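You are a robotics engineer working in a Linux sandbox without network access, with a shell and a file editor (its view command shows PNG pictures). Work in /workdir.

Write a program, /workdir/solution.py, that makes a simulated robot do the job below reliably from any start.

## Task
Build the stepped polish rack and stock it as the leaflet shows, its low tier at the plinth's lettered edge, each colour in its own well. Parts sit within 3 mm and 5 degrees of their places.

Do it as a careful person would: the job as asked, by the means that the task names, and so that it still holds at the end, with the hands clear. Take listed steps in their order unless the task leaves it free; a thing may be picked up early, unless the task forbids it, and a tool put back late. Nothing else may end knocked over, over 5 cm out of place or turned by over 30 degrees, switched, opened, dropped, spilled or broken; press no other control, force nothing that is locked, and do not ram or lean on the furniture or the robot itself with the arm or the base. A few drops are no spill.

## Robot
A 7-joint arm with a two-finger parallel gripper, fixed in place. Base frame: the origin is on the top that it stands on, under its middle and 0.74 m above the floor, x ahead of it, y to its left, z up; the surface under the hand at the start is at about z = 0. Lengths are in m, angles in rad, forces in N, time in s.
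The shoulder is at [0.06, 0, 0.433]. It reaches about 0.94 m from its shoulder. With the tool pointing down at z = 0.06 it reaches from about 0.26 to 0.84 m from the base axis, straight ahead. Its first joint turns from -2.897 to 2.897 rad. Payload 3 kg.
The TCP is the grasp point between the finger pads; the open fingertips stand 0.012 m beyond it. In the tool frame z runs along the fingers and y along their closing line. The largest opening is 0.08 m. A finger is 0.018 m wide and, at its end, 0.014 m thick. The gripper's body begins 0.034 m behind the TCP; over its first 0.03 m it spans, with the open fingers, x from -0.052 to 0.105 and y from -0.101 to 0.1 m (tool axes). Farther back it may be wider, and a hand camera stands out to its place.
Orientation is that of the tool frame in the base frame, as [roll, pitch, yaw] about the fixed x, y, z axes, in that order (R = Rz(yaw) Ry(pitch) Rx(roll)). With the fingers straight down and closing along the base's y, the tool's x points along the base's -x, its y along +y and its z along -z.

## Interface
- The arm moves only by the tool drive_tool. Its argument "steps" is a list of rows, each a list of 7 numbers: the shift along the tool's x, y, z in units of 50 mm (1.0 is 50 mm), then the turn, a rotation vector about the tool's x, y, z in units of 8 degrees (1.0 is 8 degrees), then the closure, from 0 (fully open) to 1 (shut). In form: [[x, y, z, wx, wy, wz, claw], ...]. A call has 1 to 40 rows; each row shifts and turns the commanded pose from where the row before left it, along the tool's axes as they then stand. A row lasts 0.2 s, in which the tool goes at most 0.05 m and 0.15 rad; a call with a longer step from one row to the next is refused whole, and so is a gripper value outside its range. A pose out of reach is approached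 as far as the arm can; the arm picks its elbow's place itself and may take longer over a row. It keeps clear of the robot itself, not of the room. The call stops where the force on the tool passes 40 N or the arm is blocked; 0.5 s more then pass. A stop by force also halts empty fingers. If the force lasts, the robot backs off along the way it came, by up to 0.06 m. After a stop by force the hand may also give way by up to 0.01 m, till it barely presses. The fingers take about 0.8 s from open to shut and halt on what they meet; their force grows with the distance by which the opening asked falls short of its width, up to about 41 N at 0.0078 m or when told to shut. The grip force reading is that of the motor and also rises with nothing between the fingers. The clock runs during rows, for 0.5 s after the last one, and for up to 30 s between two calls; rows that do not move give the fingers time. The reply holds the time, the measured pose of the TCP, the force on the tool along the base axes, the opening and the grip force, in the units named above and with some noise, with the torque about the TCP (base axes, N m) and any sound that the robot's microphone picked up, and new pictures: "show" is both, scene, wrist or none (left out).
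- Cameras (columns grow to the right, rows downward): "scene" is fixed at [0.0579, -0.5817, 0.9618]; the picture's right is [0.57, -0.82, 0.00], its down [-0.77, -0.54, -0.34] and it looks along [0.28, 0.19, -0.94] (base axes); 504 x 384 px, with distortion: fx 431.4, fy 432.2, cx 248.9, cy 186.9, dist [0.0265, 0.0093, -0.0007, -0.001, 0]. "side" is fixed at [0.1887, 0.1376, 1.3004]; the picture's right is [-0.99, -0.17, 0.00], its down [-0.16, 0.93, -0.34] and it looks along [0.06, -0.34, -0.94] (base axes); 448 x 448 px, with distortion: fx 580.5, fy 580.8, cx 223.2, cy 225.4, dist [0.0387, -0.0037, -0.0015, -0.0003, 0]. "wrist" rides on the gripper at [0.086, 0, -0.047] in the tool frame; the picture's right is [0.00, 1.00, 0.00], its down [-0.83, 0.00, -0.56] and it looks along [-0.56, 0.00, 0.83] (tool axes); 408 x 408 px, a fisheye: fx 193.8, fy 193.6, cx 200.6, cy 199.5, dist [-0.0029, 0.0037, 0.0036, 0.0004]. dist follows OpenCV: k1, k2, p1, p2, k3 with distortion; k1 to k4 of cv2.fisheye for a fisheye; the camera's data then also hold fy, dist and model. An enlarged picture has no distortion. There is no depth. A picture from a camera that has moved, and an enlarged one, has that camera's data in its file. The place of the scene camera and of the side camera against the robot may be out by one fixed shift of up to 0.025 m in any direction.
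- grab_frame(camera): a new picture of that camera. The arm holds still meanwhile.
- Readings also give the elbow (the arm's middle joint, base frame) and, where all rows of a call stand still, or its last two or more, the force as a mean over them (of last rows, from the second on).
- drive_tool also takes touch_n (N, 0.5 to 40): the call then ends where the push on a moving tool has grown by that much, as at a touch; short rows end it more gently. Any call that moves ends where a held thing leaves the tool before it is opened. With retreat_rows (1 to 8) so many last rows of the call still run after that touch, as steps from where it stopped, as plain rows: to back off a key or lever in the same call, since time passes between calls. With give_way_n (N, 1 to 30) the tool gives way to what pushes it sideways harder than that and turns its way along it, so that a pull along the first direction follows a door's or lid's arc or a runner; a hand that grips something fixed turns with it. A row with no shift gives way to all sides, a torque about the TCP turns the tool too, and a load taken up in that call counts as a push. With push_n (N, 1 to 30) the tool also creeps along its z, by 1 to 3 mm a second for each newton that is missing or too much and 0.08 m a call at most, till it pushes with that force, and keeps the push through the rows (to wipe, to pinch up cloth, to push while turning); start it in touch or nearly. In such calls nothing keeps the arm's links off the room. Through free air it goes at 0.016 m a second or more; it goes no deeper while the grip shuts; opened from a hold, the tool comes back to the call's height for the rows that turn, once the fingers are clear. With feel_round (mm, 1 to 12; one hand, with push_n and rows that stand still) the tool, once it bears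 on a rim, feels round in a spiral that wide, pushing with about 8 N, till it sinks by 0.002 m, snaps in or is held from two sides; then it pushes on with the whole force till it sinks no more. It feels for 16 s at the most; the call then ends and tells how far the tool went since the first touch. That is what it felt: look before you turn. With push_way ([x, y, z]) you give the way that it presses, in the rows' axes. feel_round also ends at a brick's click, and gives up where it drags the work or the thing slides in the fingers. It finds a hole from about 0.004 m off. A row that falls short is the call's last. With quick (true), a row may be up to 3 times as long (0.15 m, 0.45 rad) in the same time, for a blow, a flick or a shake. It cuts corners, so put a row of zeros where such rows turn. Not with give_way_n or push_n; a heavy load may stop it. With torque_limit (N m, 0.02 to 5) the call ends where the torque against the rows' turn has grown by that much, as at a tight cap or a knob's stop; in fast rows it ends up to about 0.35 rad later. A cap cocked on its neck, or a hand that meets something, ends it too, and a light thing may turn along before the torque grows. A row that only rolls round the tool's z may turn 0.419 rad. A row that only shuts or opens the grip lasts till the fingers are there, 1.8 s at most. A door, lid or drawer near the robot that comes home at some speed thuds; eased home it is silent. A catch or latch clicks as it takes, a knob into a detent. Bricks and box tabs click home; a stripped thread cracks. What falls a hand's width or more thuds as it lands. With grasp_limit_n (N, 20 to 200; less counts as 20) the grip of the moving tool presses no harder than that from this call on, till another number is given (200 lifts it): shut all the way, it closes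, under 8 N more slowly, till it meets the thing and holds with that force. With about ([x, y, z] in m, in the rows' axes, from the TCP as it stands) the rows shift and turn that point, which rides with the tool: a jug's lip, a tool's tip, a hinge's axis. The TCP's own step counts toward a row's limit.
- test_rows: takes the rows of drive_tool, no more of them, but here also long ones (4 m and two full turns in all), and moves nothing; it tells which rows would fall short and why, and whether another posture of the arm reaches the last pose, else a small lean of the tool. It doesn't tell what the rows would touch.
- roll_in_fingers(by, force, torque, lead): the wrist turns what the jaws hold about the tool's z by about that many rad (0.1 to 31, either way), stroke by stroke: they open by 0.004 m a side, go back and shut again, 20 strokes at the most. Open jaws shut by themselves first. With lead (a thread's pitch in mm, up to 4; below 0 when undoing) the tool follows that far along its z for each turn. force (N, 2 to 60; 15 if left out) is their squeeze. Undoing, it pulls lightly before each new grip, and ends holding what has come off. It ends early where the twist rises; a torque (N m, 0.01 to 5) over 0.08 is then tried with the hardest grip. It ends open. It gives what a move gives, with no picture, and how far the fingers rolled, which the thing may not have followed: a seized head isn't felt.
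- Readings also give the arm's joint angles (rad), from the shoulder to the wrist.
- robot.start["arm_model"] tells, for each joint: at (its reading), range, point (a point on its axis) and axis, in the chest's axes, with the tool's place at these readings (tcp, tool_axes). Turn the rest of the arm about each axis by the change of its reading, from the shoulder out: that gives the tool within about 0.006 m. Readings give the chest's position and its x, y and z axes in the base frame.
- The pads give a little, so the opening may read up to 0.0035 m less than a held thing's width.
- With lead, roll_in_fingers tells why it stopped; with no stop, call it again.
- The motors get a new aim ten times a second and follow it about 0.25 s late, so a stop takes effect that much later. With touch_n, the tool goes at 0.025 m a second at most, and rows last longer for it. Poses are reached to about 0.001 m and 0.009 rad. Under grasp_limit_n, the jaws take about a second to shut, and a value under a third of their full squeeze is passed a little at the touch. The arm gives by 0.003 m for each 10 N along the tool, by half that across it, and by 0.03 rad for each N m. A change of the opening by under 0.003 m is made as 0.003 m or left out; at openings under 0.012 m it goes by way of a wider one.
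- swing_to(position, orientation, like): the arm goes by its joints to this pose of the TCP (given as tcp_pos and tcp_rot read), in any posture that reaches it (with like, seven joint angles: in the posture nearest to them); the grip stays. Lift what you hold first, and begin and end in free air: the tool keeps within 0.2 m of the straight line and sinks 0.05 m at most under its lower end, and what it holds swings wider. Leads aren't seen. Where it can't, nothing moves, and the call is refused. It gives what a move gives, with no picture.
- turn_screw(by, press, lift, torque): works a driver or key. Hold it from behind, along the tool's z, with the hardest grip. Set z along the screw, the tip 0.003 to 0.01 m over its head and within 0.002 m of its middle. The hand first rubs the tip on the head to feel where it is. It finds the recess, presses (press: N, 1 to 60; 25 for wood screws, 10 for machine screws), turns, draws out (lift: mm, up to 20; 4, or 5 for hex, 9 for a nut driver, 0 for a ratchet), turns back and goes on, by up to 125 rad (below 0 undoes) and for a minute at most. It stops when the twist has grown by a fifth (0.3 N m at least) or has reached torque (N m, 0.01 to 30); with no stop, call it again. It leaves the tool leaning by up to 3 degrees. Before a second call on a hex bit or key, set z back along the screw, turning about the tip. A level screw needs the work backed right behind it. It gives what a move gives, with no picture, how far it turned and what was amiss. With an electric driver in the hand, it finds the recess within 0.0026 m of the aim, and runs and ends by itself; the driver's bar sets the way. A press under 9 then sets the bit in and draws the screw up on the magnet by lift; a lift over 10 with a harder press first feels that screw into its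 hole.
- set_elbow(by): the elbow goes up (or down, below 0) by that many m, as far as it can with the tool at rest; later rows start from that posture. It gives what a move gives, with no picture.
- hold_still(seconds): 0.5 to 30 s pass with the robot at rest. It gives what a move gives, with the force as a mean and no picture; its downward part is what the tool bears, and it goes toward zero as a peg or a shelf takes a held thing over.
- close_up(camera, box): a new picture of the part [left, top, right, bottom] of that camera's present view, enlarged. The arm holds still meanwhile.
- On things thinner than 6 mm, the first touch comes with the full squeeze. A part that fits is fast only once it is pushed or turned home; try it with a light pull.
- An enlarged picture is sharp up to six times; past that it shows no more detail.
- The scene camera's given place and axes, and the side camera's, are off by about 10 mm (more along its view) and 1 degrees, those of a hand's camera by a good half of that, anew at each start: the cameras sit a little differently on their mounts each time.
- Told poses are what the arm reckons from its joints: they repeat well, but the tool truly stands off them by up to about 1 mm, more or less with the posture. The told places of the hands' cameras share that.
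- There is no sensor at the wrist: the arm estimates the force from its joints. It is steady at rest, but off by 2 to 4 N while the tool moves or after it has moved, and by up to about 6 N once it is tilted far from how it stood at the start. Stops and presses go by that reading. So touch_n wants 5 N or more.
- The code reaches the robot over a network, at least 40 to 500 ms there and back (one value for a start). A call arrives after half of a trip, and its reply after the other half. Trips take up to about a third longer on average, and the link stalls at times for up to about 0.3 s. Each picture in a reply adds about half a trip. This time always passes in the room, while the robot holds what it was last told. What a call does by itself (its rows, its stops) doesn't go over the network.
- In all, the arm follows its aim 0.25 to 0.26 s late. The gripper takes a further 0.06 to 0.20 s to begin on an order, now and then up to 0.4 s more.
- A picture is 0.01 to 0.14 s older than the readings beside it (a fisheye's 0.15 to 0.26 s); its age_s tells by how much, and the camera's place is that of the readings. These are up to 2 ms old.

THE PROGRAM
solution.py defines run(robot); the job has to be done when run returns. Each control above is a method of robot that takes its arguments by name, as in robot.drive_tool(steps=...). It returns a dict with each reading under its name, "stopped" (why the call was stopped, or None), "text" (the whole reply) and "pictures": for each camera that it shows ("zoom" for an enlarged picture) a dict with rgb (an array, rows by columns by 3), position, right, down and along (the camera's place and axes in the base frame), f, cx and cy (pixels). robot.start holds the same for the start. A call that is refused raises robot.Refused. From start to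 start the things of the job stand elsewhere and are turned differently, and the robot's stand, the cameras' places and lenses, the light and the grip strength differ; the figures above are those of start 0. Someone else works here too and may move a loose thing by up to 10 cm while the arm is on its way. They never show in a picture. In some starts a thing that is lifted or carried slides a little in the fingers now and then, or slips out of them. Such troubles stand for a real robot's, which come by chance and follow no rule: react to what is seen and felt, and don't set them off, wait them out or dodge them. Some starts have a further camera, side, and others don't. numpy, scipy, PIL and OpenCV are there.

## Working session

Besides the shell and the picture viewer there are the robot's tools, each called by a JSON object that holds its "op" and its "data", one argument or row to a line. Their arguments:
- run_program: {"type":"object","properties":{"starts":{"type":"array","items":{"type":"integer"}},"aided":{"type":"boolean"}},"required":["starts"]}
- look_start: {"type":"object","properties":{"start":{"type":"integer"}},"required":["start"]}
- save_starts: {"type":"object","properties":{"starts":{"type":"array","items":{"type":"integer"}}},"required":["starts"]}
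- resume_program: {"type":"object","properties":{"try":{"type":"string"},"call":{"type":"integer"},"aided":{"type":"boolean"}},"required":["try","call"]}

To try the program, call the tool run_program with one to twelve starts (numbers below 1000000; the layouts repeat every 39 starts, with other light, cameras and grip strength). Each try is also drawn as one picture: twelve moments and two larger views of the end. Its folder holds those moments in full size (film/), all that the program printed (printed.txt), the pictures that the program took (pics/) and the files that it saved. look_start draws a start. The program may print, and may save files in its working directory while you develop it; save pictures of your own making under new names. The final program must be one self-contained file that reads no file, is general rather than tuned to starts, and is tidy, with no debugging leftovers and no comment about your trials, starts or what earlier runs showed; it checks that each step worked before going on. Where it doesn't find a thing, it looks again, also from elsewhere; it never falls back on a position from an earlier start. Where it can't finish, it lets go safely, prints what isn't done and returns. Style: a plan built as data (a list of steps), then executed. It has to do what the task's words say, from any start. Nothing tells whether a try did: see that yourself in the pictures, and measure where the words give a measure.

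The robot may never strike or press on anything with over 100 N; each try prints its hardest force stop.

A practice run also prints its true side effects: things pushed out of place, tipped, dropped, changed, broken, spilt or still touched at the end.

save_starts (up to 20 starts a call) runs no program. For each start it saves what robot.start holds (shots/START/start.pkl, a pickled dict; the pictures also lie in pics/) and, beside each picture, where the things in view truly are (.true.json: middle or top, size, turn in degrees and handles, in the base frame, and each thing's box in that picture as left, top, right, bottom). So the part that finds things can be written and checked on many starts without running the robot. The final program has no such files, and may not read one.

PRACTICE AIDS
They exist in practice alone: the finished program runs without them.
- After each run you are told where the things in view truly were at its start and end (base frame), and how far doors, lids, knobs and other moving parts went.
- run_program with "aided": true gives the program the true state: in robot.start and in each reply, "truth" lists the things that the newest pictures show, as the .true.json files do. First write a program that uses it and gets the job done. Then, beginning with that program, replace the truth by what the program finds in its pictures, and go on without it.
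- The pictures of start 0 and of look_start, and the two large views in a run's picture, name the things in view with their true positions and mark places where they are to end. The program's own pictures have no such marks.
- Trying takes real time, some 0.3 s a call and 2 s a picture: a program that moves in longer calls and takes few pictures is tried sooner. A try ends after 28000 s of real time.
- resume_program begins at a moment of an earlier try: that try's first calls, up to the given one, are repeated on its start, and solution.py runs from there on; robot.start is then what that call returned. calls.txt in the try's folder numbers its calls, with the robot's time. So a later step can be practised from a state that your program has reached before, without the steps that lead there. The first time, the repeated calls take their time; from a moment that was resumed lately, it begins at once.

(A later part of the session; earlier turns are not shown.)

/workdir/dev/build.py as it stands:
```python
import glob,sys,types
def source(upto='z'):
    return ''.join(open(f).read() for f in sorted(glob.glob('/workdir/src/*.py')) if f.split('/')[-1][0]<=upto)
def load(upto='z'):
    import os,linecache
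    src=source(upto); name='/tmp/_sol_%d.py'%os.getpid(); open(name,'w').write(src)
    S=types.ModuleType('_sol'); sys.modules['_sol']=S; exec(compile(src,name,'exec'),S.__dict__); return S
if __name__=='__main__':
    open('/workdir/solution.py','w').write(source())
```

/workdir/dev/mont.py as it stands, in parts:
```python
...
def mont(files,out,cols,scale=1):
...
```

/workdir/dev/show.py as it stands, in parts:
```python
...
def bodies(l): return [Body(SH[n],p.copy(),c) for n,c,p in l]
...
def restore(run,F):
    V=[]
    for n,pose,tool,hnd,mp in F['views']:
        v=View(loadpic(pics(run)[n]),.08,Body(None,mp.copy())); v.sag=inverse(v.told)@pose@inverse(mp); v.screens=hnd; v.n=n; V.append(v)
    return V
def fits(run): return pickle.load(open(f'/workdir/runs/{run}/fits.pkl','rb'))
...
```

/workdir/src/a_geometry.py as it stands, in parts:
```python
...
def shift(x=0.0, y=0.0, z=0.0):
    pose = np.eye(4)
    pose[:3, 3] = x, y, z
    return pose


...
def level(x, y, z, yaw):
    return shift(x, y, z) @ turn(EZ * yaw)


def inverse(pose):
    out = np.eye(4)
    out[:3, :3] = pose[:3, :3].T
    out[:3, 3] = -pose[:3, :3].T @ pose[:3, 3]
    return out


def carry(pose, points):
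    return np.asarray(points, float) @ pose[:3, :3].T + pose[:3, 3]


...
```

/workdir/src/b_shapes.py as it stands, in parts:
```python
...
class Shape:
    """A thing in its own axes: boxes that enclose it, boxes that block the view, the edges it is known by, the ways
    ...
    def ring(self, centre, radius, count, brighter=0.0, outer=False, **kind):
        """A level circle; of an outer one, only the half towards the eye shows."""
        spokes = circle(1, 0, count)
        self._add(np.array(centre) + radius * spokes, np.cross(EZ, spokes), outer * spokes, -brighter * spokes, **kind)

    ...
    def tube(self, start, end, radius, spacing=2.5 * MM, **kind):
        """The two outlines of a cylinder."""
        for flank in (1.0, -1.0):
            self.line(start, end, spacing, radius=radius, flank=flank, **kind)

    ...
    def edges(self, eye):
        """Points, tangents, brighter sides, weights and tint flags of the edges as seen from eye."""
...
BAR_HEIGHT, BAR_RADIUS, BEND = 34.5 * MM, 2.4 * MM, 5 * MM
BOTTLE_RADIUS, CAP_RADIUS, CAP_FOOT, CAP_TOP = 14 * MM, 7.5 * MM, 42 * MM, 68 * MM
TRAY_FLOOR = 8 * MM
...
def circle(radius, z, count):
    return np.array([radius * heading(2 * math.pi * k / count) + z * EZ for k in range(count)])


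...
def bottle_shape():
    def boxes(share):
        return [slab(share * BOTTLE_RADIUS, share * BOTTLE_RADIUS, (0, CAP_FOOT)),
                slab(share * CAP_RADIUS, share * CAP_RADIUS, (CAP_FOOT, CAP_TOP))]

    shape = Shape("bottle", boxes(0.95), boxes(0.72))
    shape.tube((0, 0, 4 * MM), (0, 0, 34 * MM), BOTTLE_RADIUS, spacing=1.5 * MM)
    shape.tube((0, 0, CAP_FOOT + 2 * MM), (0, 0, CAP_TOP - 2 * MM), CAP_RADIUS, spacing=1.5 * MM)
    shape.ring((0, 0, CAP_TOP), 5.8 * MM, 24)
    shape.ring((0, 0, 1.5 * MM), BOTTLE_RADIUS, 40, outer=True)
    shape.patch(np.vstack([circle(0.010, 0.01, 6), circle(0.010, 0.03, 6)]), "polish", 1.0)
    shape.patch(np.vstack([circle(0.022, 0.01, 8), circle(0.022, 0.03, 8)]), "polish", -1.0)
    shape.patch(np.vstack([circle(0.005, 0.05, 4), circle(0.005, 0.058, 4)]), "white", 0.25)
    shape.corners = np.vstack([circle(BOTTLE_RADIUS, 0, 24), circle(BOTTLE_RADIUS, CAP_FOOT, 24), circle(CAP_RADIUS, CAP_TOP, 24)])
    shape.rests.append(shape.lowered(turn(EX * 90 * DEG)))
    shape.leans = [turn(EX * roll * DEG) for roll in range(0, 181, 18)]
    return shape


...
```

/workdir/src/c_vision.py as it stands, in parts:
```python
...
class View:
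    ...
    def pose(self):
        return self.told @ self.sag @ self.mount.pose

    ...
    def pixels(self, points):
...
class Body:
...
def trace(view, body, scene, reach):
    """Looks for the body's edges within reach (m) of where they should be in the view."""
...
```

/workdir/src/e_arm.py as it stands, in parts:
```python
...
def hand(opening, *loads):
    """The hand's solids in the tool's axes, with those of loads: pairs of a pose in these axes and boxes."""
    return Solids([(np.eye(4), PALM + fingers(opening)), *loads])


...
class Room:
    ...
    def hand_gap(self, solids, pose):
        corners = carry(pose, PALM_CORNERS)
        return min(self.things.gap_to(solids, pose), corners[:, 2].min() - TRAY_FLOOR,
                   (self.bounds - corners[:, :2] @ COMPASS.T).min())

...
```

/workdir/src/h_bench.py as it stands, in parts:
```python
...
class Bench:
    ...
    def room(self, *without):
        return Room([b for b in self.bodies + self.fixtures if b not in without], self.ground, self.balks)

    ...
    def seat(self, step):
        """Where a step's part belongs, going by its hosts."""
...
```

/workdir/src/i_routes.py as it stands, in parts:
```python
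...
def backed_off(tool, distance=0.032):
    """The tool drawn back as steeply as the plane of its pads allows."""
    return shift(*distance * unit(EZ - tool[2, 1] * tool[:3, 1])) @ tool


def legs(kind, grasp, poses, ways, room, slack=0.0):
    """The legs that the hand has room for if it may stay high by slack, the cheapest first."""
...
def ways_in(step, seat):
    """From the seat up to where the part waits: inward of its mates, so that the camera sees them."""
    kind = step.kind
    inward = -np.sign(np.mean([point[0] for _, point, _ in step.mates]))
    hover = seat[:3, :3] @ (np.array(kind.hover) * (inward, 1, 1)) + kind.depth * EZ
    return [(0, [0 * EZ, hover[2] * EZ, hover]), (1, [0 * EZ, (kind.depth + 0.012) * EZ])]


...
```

View /workdir/view/a.png

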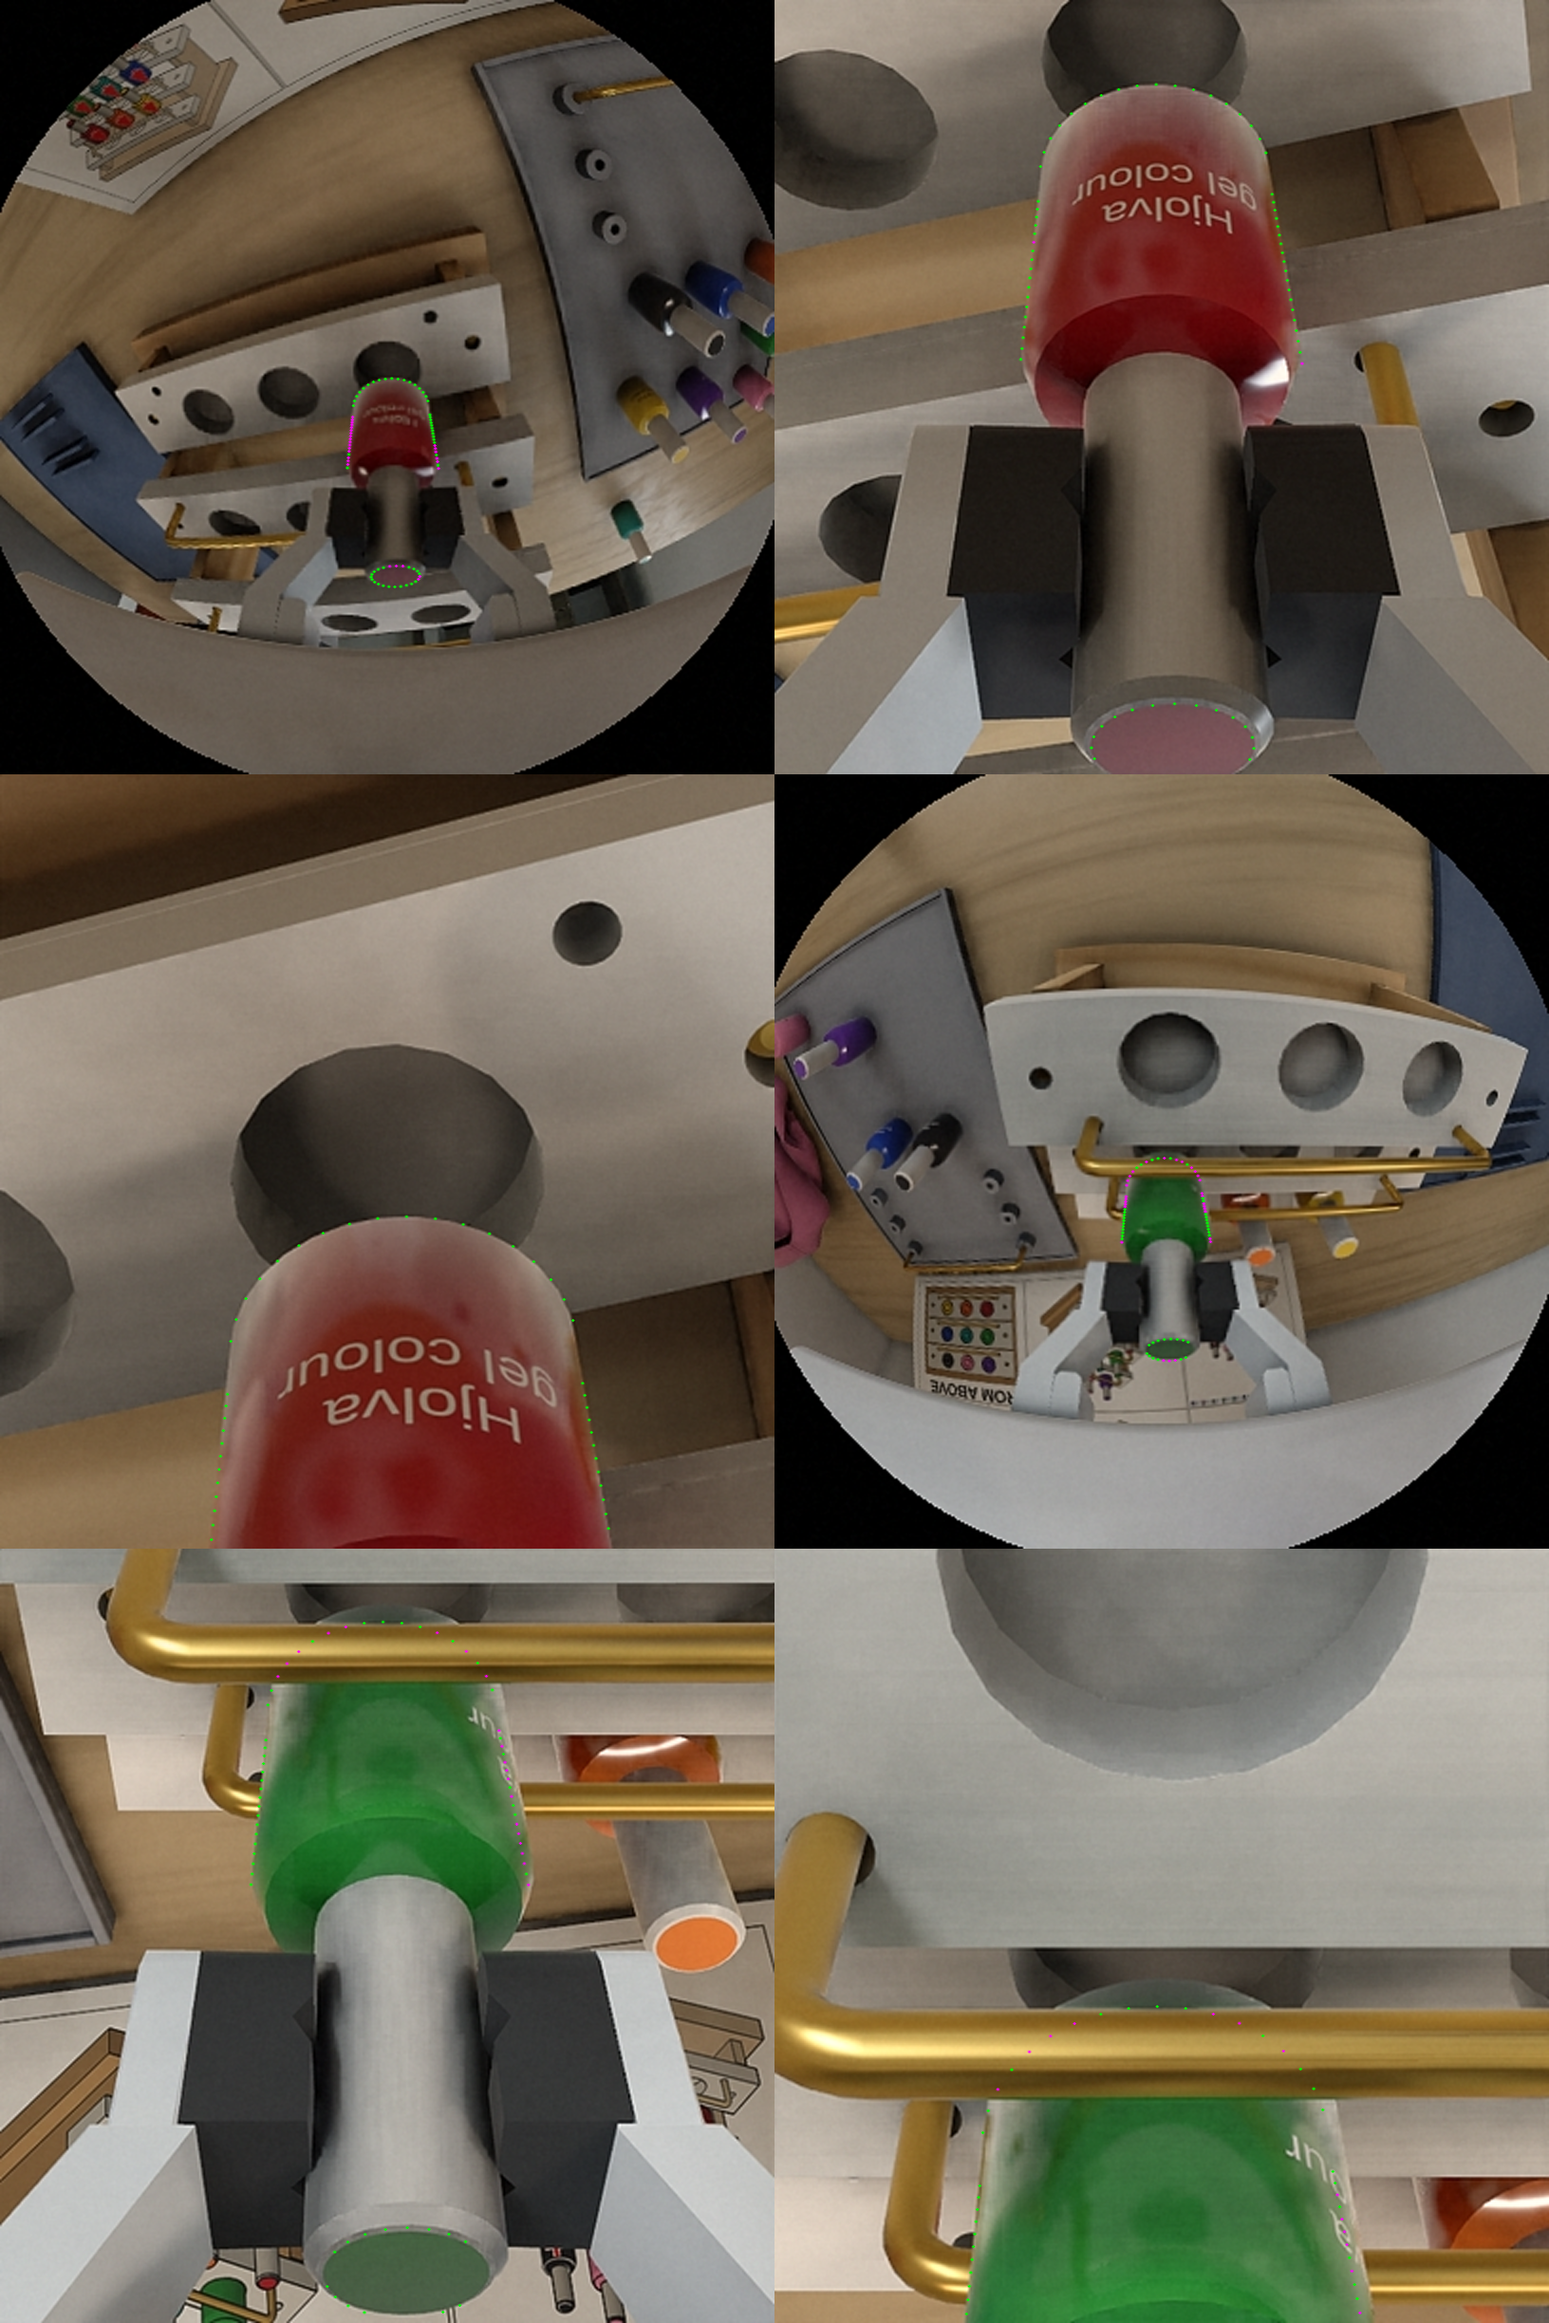

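```bash
cd /workdir && cat > dev/t22.py <<'E'
import os; os.environ['FIRST']='225'
from show import *
run='015_start0'; ims=[]
for n,who,k in ((84,'refitted',-1),(109,'refitted',-1),(72,'fitted',-2),(270,'fitted',-2)):
    F=[f for f in fits(run) if f['views'][-1][0]==n and f['who'].startswith(who)][-1]
    B=bodies(F['after'])[0]; v=restore(run,F)[k]
    if who=='fitted':
        s=B.pose.copy(); t=v.tool; B.pose=level(*(t[:3,3]-EZ*.057),0)
    im=cv2.resize(v.rgb,None,fx=2,fy=2,interpolation=cv2.INTER_CUBIC)
    for r,z in ((14,1.5),(14,36),(7.5,42),(7.5,67),(5.8,68)):
        for p in v.pixels(carry(B.pose,circle(r*MM,z*MM,36))): cv2.circle(im,tuple(int(x) for x in ((p+.5)*2-.5)*16),16,(0,255,255),-1,cv2.LINE_AA,4)
    ims.append(im[:,:,::-1])
mont(ims,'/workdir/view/a.png',2,.8)
E
rm -f view/a.png; cd dev && python3 t22.py
```

```text
(no output)
```

View /workdir/view/a.png

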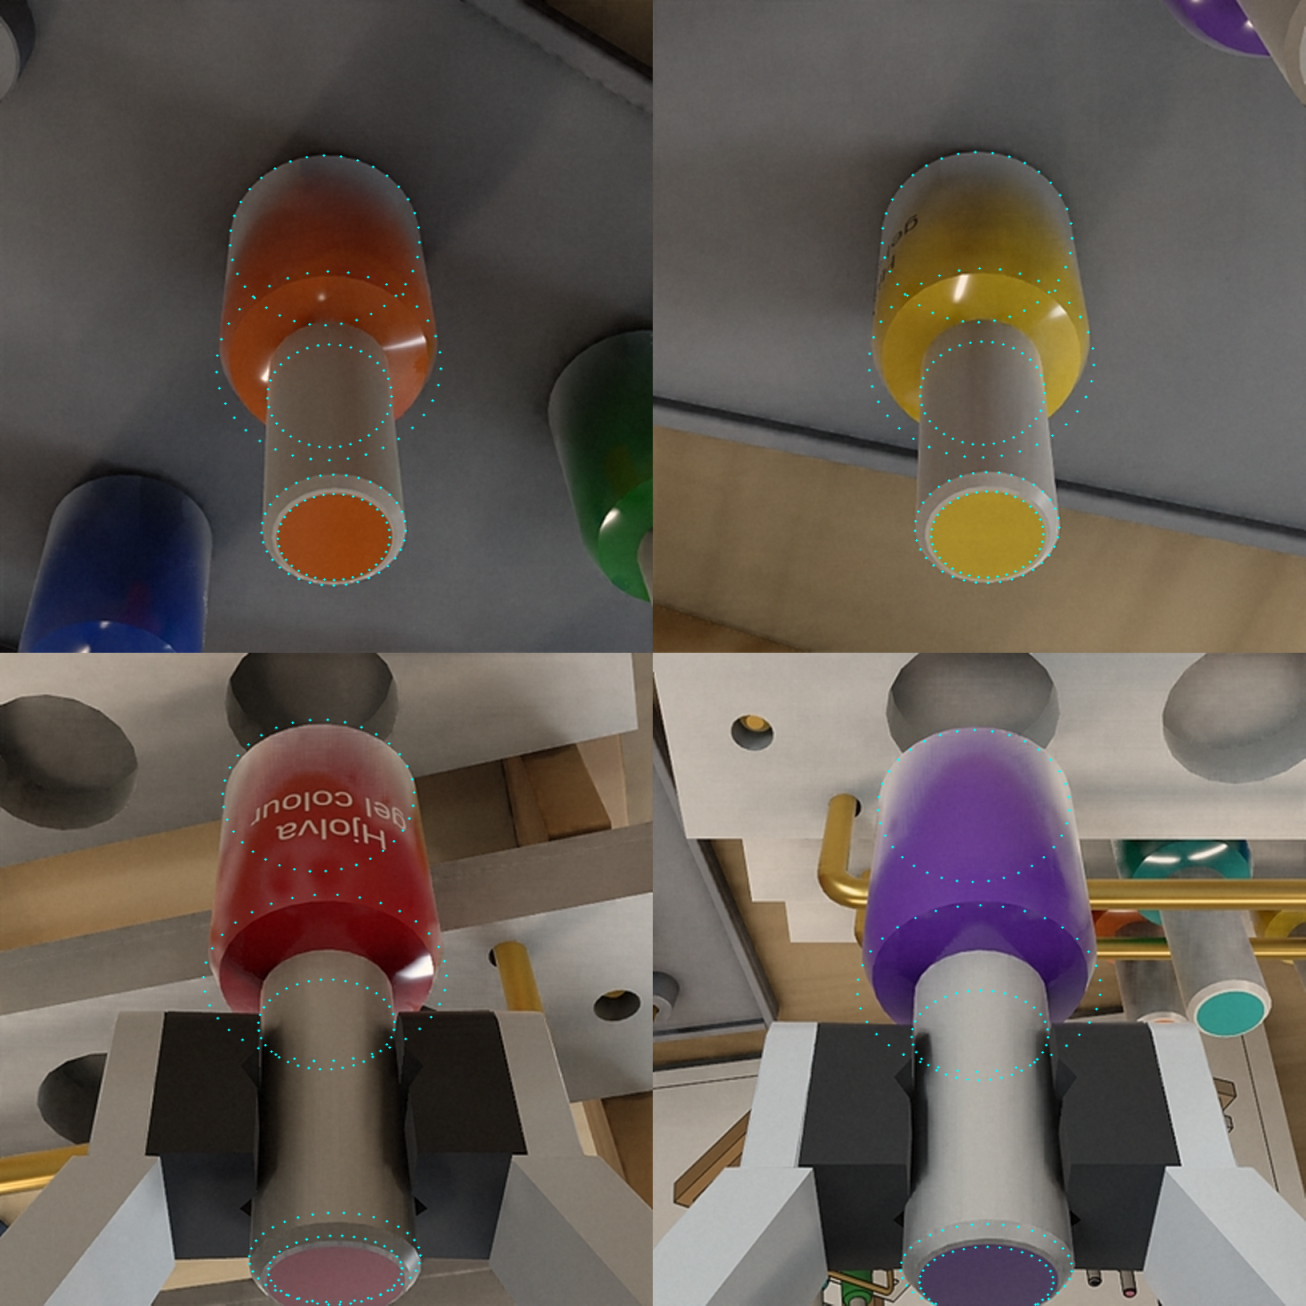

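```bash
cd /workdir && cat > dev/t23.py <<'E'
import os; os.environ['FIRST']='225'
from show import *
from scipy.optimize import least_squares
run='015_start0'; data=[]
for f in fits(run):
    n=f['views'][-1][0]
    if f['after'][0][0]!='bottle': continue
    if f['who']=='refitted' and n in(84,109,133,229,259,321) and f['after'][0][2][2,3]>.004:
        B=bodies(f['after'])[0]; data.append((level(*B.pose[:2,3],.008,0),restore(run,f)[1:],0))
    if f['who']=='fitted' and n in(72,96,121,270,309,332):
        V=restore(run,f); data.append((level(*(V[0].tool[:3,3]-EZ*.057),0),V[1:],1))
        for v in V: v.screens=[]
def shapes(p):
    out=[]
    for k in range(4):
        s=Shape('r',BOTTLE.solids,[]); s.ring((0,0,p[2*k+1]*MM),p[2*k]*MM,60,outer=k<3); out.append(s)
    s=Shape('t',BOTTLE.solids,[]); s.tube((0,0,.005),(0,0,.028),p[8]*MM,spacing=MM); out.append(s)
    s=Shape('t',BOTTLE.solids,[]); s.tube((0,0,.042),(0,0,.064),p[9]*MM,spacing=MM); out.append(s)
    return out
p=np.r_[14,1.5,12.8,34.5,7.3,37.5,5.8,68,14,7.5,np.zeros(3*len(data))]
def pose(i,p): return shift(*p[10+3*i:13+3*i]*MM)@data[i][0]
for reach in (1.5,1,.7,.5):
    obs=[]
    for i,(P,V,h) in enumerate(data):
        for v in V:
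            for k,s in enumerate(shapes(p)):
                if h and k==5: continue
                e=trace(v,Body(s,pose(i,p)),[],reach*MM)
                if e: obs.append((i,v,k,e))
    def res(q,split=False):
        S=shapes(q); r=[]
        for i,v,k,e in obs:
            eye=v.pose[:3,3]; P=pose(i,q)
            pts=carry(P,S[k].edges(carry(inverse(P),eye))[0])[e['keep']]
            r.append(dot(e['planes'],pts-eye)/MM*e['clear'])
        if split: return r
        pri=np.concatenate([q[10+3*i:13+3*i]*(.3,.3,2 if d[2] else 10) for i,d in enumerate(data)])
        return np.r_[np.concatenate(r),pri]
    p=least_squares(res,p,loss='cauchy',f_scale=.15,max_nfev=8,diff_step=None).x
    print(p[:10])
print(p[10:].reshape(-1,3).T)
r=res(p,1)
for k in range(6): print(k,np.median(np.abs(np.concatenate([x for x,o in zip(r,obs) if o[2]==k]))))
E
cd dev && time python3 t23.py
```

```text
[14.01  1.84 12.53 35.    7.48 37.16  5.97 68.54 14.17  7.58]
[14.02  1.85 12.54 34.88  7.5  37.24  5.99 68.62 14.18  7.58]
[14.02  1.9  12.54 34.92  7.5  37.29  5.98 68.66 14.17  7.57]
[13.99  2.27 12.51 35.22  7.48 37.58  5.96 68.88 14.14  7.56]
[[-0.29 -0.07 -0.46 -0.05 -0.23 -0.05 -0.05 -0.06 -0.64 -0.16 -0.17 -0.22]
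 [-0.04  0.06 -0.02  0.13 -0.04 -0.02  0.11  0.12  0.31 -0.32  0.01 -0.51]
 [-0.    0.   -0.54  0.   -0.72  0.   -0.   -0.   -0.63  0.11 -0.   -0.17]]
0 0.03275285026978908
1 0.02022783781589642
2 0.016977195374093257
3 0.04560646402967414
4 0.0471694302211223
5 0.022707651782666316
real	0m16.355s
user	0m17.925s
sys	0m0.143s
```

```bash
cd /workdir && python3 - <<'E'
import re
p='src/b_shapes.py'; s=open(p).read()
s=s.replace("BOTTLE_RADIUS, CAP_RADIUS, CAP_FOOT, CAP_TOP = 14 * MM, 7.5 * MM, 42 * MM, 68 * MM","BOTTLE_RADIUS, CAP_RADIUS, CAP_FOOT, CAP_TOP = 14 * MM, 7.5 * MM, 37 * MM, 68.3 * MM")
s=s.replace("shape.tube((0, 0, 4 * MM), (0, 0, 34 * MM), BOTTLE_RADIUS, spacing=1.5 * MM)","shape.tube((0, 0, 4 * MM), (0, 0, 30 * MM), BOTTLE_RADIUS + 0.1 * MM, spacing=1.5 * MM)")
s=s.replace("""    shape.ring((0, 0, CAP_TOP), 5.8 * MM, 24)
    shape.ring((0, 0, 1.5 * MM), BOTTLE_RADIUS, 40, outer=True)
""","""    shape.ring((0, 0, CAP_TOP), 6 * MM, 24)
    shape.ring((0, 0, CAP_FOOT), CAP_RADIUS, 32, outer=True)
    shape.ring((0, 0, 34.7 * MM), 12.5 * MM, 32, outer=True, weight=0.5)
    shape.ring((0, 0, 1.6 * MM), BOTTLE_RADIUS, 40, outer=True)
""")
s=s.replace("circle(BOTTLE_RADIUS, CAP_FOOT, 24)","circle(BOTTLE_RADIUS, 0.031, 24)")
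open(p,'w').write(s)
E
cat dev/t11.py; cat > dev/st.py <<'E'
from lab import *
import pickle,wrap as W,_sol
class Stub:
    Refused=Exception
    start=dict(tcp_pos=[.4,0,.3],tcp_rot=[3.14,0,3.14],gripper_width=.08,stopped=None,**{'joint angles':[0,0,0,2.5,0,.6,0]})
def state(run,n): return W.restore(_sol,Stub(),f'/workdir/runs/{run}/state_{n:04d}.pkl')
E
cat > dev/t24.py <<'E'
from st import *
job=state('015_start0',0); B=job.bench; step=PLAN[5]; seat=B.seat(step); room=B.room()
for g in RAILS.grasps[:63]:
  for tw in RAILS.twins:
    tool=seat@tw@g.pose; bare=hand(g.opening)
    gp=room.hand_gap(bare,shift(z=SLACK)@tool)
    if gp>-.003: print(g.pose[:3,3]*1000,g.pose[:3,2],'%.1f %.1f'%(gp*1000,room.hand_gap(bare,backed_off(tool))*1000),[l.cost for l in legs(RAILS,g,[seat@tw],ways_in(step,seat),room,SLACK)])
E
cd dev; python3 t24.py
```

```text
from lab import *
import time
def bench_for(s):
    B=Bench(); T=true_bodies(s); pl=[b for b in T if b.shape is PLINTH][0]
    B.built['plinth']=pl; B.loose=[b for b in T if b is not pl]
    cols=iter("red orange yellow green teal blue purple pink black".split())
    for b in B.loose:
        if b.shape is BOTTLE: b.colour=next(cols)
    rot=s in (10,21,28,30)
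    r=[b for b in T if b.shape is RAIL]; far=max(r,key=lambda b:b.place[0])
    B.loose.append(Body(LEAFLET,(level(.49,.21,.004,-45*DEG) if rot else level(.505,far.place[1]+.08,.004,-90*DEG))@LEAFLET.rests[0]))
    B.ground+=[p for b in T for p in carry(b.pose,b.shape.corners)]
    return B
class Fake(Job):
    def __init__(j,B,verbose):
        j.bench=B; j.out=[]; j.verbose=verbose; j.moved=[]; j.grasp=None
        class A: pass
        j.arm=A(); j.arm.joints=np.array([-.3,-.3,0,2.68,0,.76,0]); j.arm.goal=forward(j.arm.joints)[0][0]; j.arm.opening=.08; j.arm.holding=None
    def go(j,pose,joints):
        room,so=j.bench.room(),j.solids(); r=passage(room,so,j.arm.goal,j.arm.joints,pose,joints)
        first=[q for p,q in rises(room,so,j.arm.goal,j.arm.joints) if gap(p,r[0])[0]<1e-6][0]; st=[first]+r[1]; c=room.gap_along(np.vstack([swept(a,b) for a,b in zip(st,st[1:])]),so)
        j.arm.goal,j.arm.joints=pose,joints
        return '%d%s'%(c*1000,'p'*(len(r[1])-1)),c
    def take(j,kind,tr):
        j.arm.opening=tr.grasp.opening; j.c1=j.go(along(tr.take.way,tr.take.pose@tr.grasp.pose)[-1],tr.take.joints); j.tr=tr
        j.bench.pick_up(tr.part); j.grasp=tr.grasp; j.arm.opening=tr.grasp.width
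    def put(j,leg,name):
        tr=j.tr; g=tr.grasp; c2=j.go(along(leg.way,leg.pose@g.pose)[-1],leg.joints)
        hg=[j.bench.room().hand_gap(hand(g.opening),l.pose@g.pose)*1000 for l in (tr.take,tr.put)]
        if j.verbose or tr.cost>5 or min(hg)<2 or min(j.c1[1],c2[1])<.010 or name[0]=='R':
            j.out.append('%s:%.1f+%.1f+%.1f/w%d,%d°/%d,%d/%s,%s'%(name,g.cost,tr.take.cost,tr.put.cost,g.width*1000,round(math.degrees(math.acos(min(1,-g.pose[2,2])))),*hg,j.c1[0],c2[0]))
        p=j.bench.held; j.bench.held=None; p.pose=leg.pose; return p
    def set_down(j,kind,leg): p=j.put(leg,'R'); j.bench.loose.append(p); p.astray=leg.pose[2,2]<.9
    def insert(j,step,leg): j.bench.built[step.name]=j.put(leg,step.name[:3] if step.kind is not RAILS else 'r'+step.name[12])
def simulate(s,verbose=False,B=None,steps=PLAN):
    B=B or bench_for(s); t0=time.time(); j=Fake(B,verbose); j.search=lambda sort:None
    for step in steps:
        parts=[b for b in B.loose if (b.shape,b.colour)==step.sort]
        if not parts: continue
        try:
            for _ in range(4):
                j.attempt(step)
                if step.name in B.built: break
            else: raise Trouble
        except Trouble:
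            j.out.append(step.name+':FAIL'); p=B.held or parts[0]; B.held=None; p.pose=B.seat(step); B.loose=[b for b in B.loose if b is not p]; B.built[step.name]=p
    print(s,'%.0fs'%(time.time()-t0),' '.join(j.out),flush=True)
if __name__=='__main__':
    for s in map(int,sys.argv[1:]): simulate(s,verbose=len(sys.argv)<3)
[-45.   0.  42.] [ 0. -0. -1.] 0.5 21.3 []
[-45.   0.  42.] [ 0. -0. -1.] 0.5 21.3 []
[-30.   0.  42.] [ 0. -0. -1.] 0.5 21.3 []
[-30.   0.  42.] [ 0. -0. -1.] 0.5 21.3 []
[-15.   0.  42.] [ 0. -0. -1.] 0.5 21.3 []
[-15.   0.  42.] [ 0. -0. -1.] 0.5 21.3 []
[ 0.  0. 42.] [ 0. -0. -1.] 0.5 21.3 []
[ 0.  0. 42.] [ 0. -0. -1.] 0.5 21.3 []
[15.  0. 42.] [ 0. -0. -1.] 0.5 21.3 []
[15.  0. 42.] [ 0. -0. -1.] 0.5 21.3 []
[30.  0. 42.] [ 0. -0. -1.] 0.5 21.3 []
[30.  0. 42.] [ 0. -0. -1.] 0.5 21.3 []
[45.  0. 42.] [ 0. -0. -1.] 0.5 21.3 []
[45.  0. 42.] [ 0. -0. -1.] 0.5 21.3 []
```

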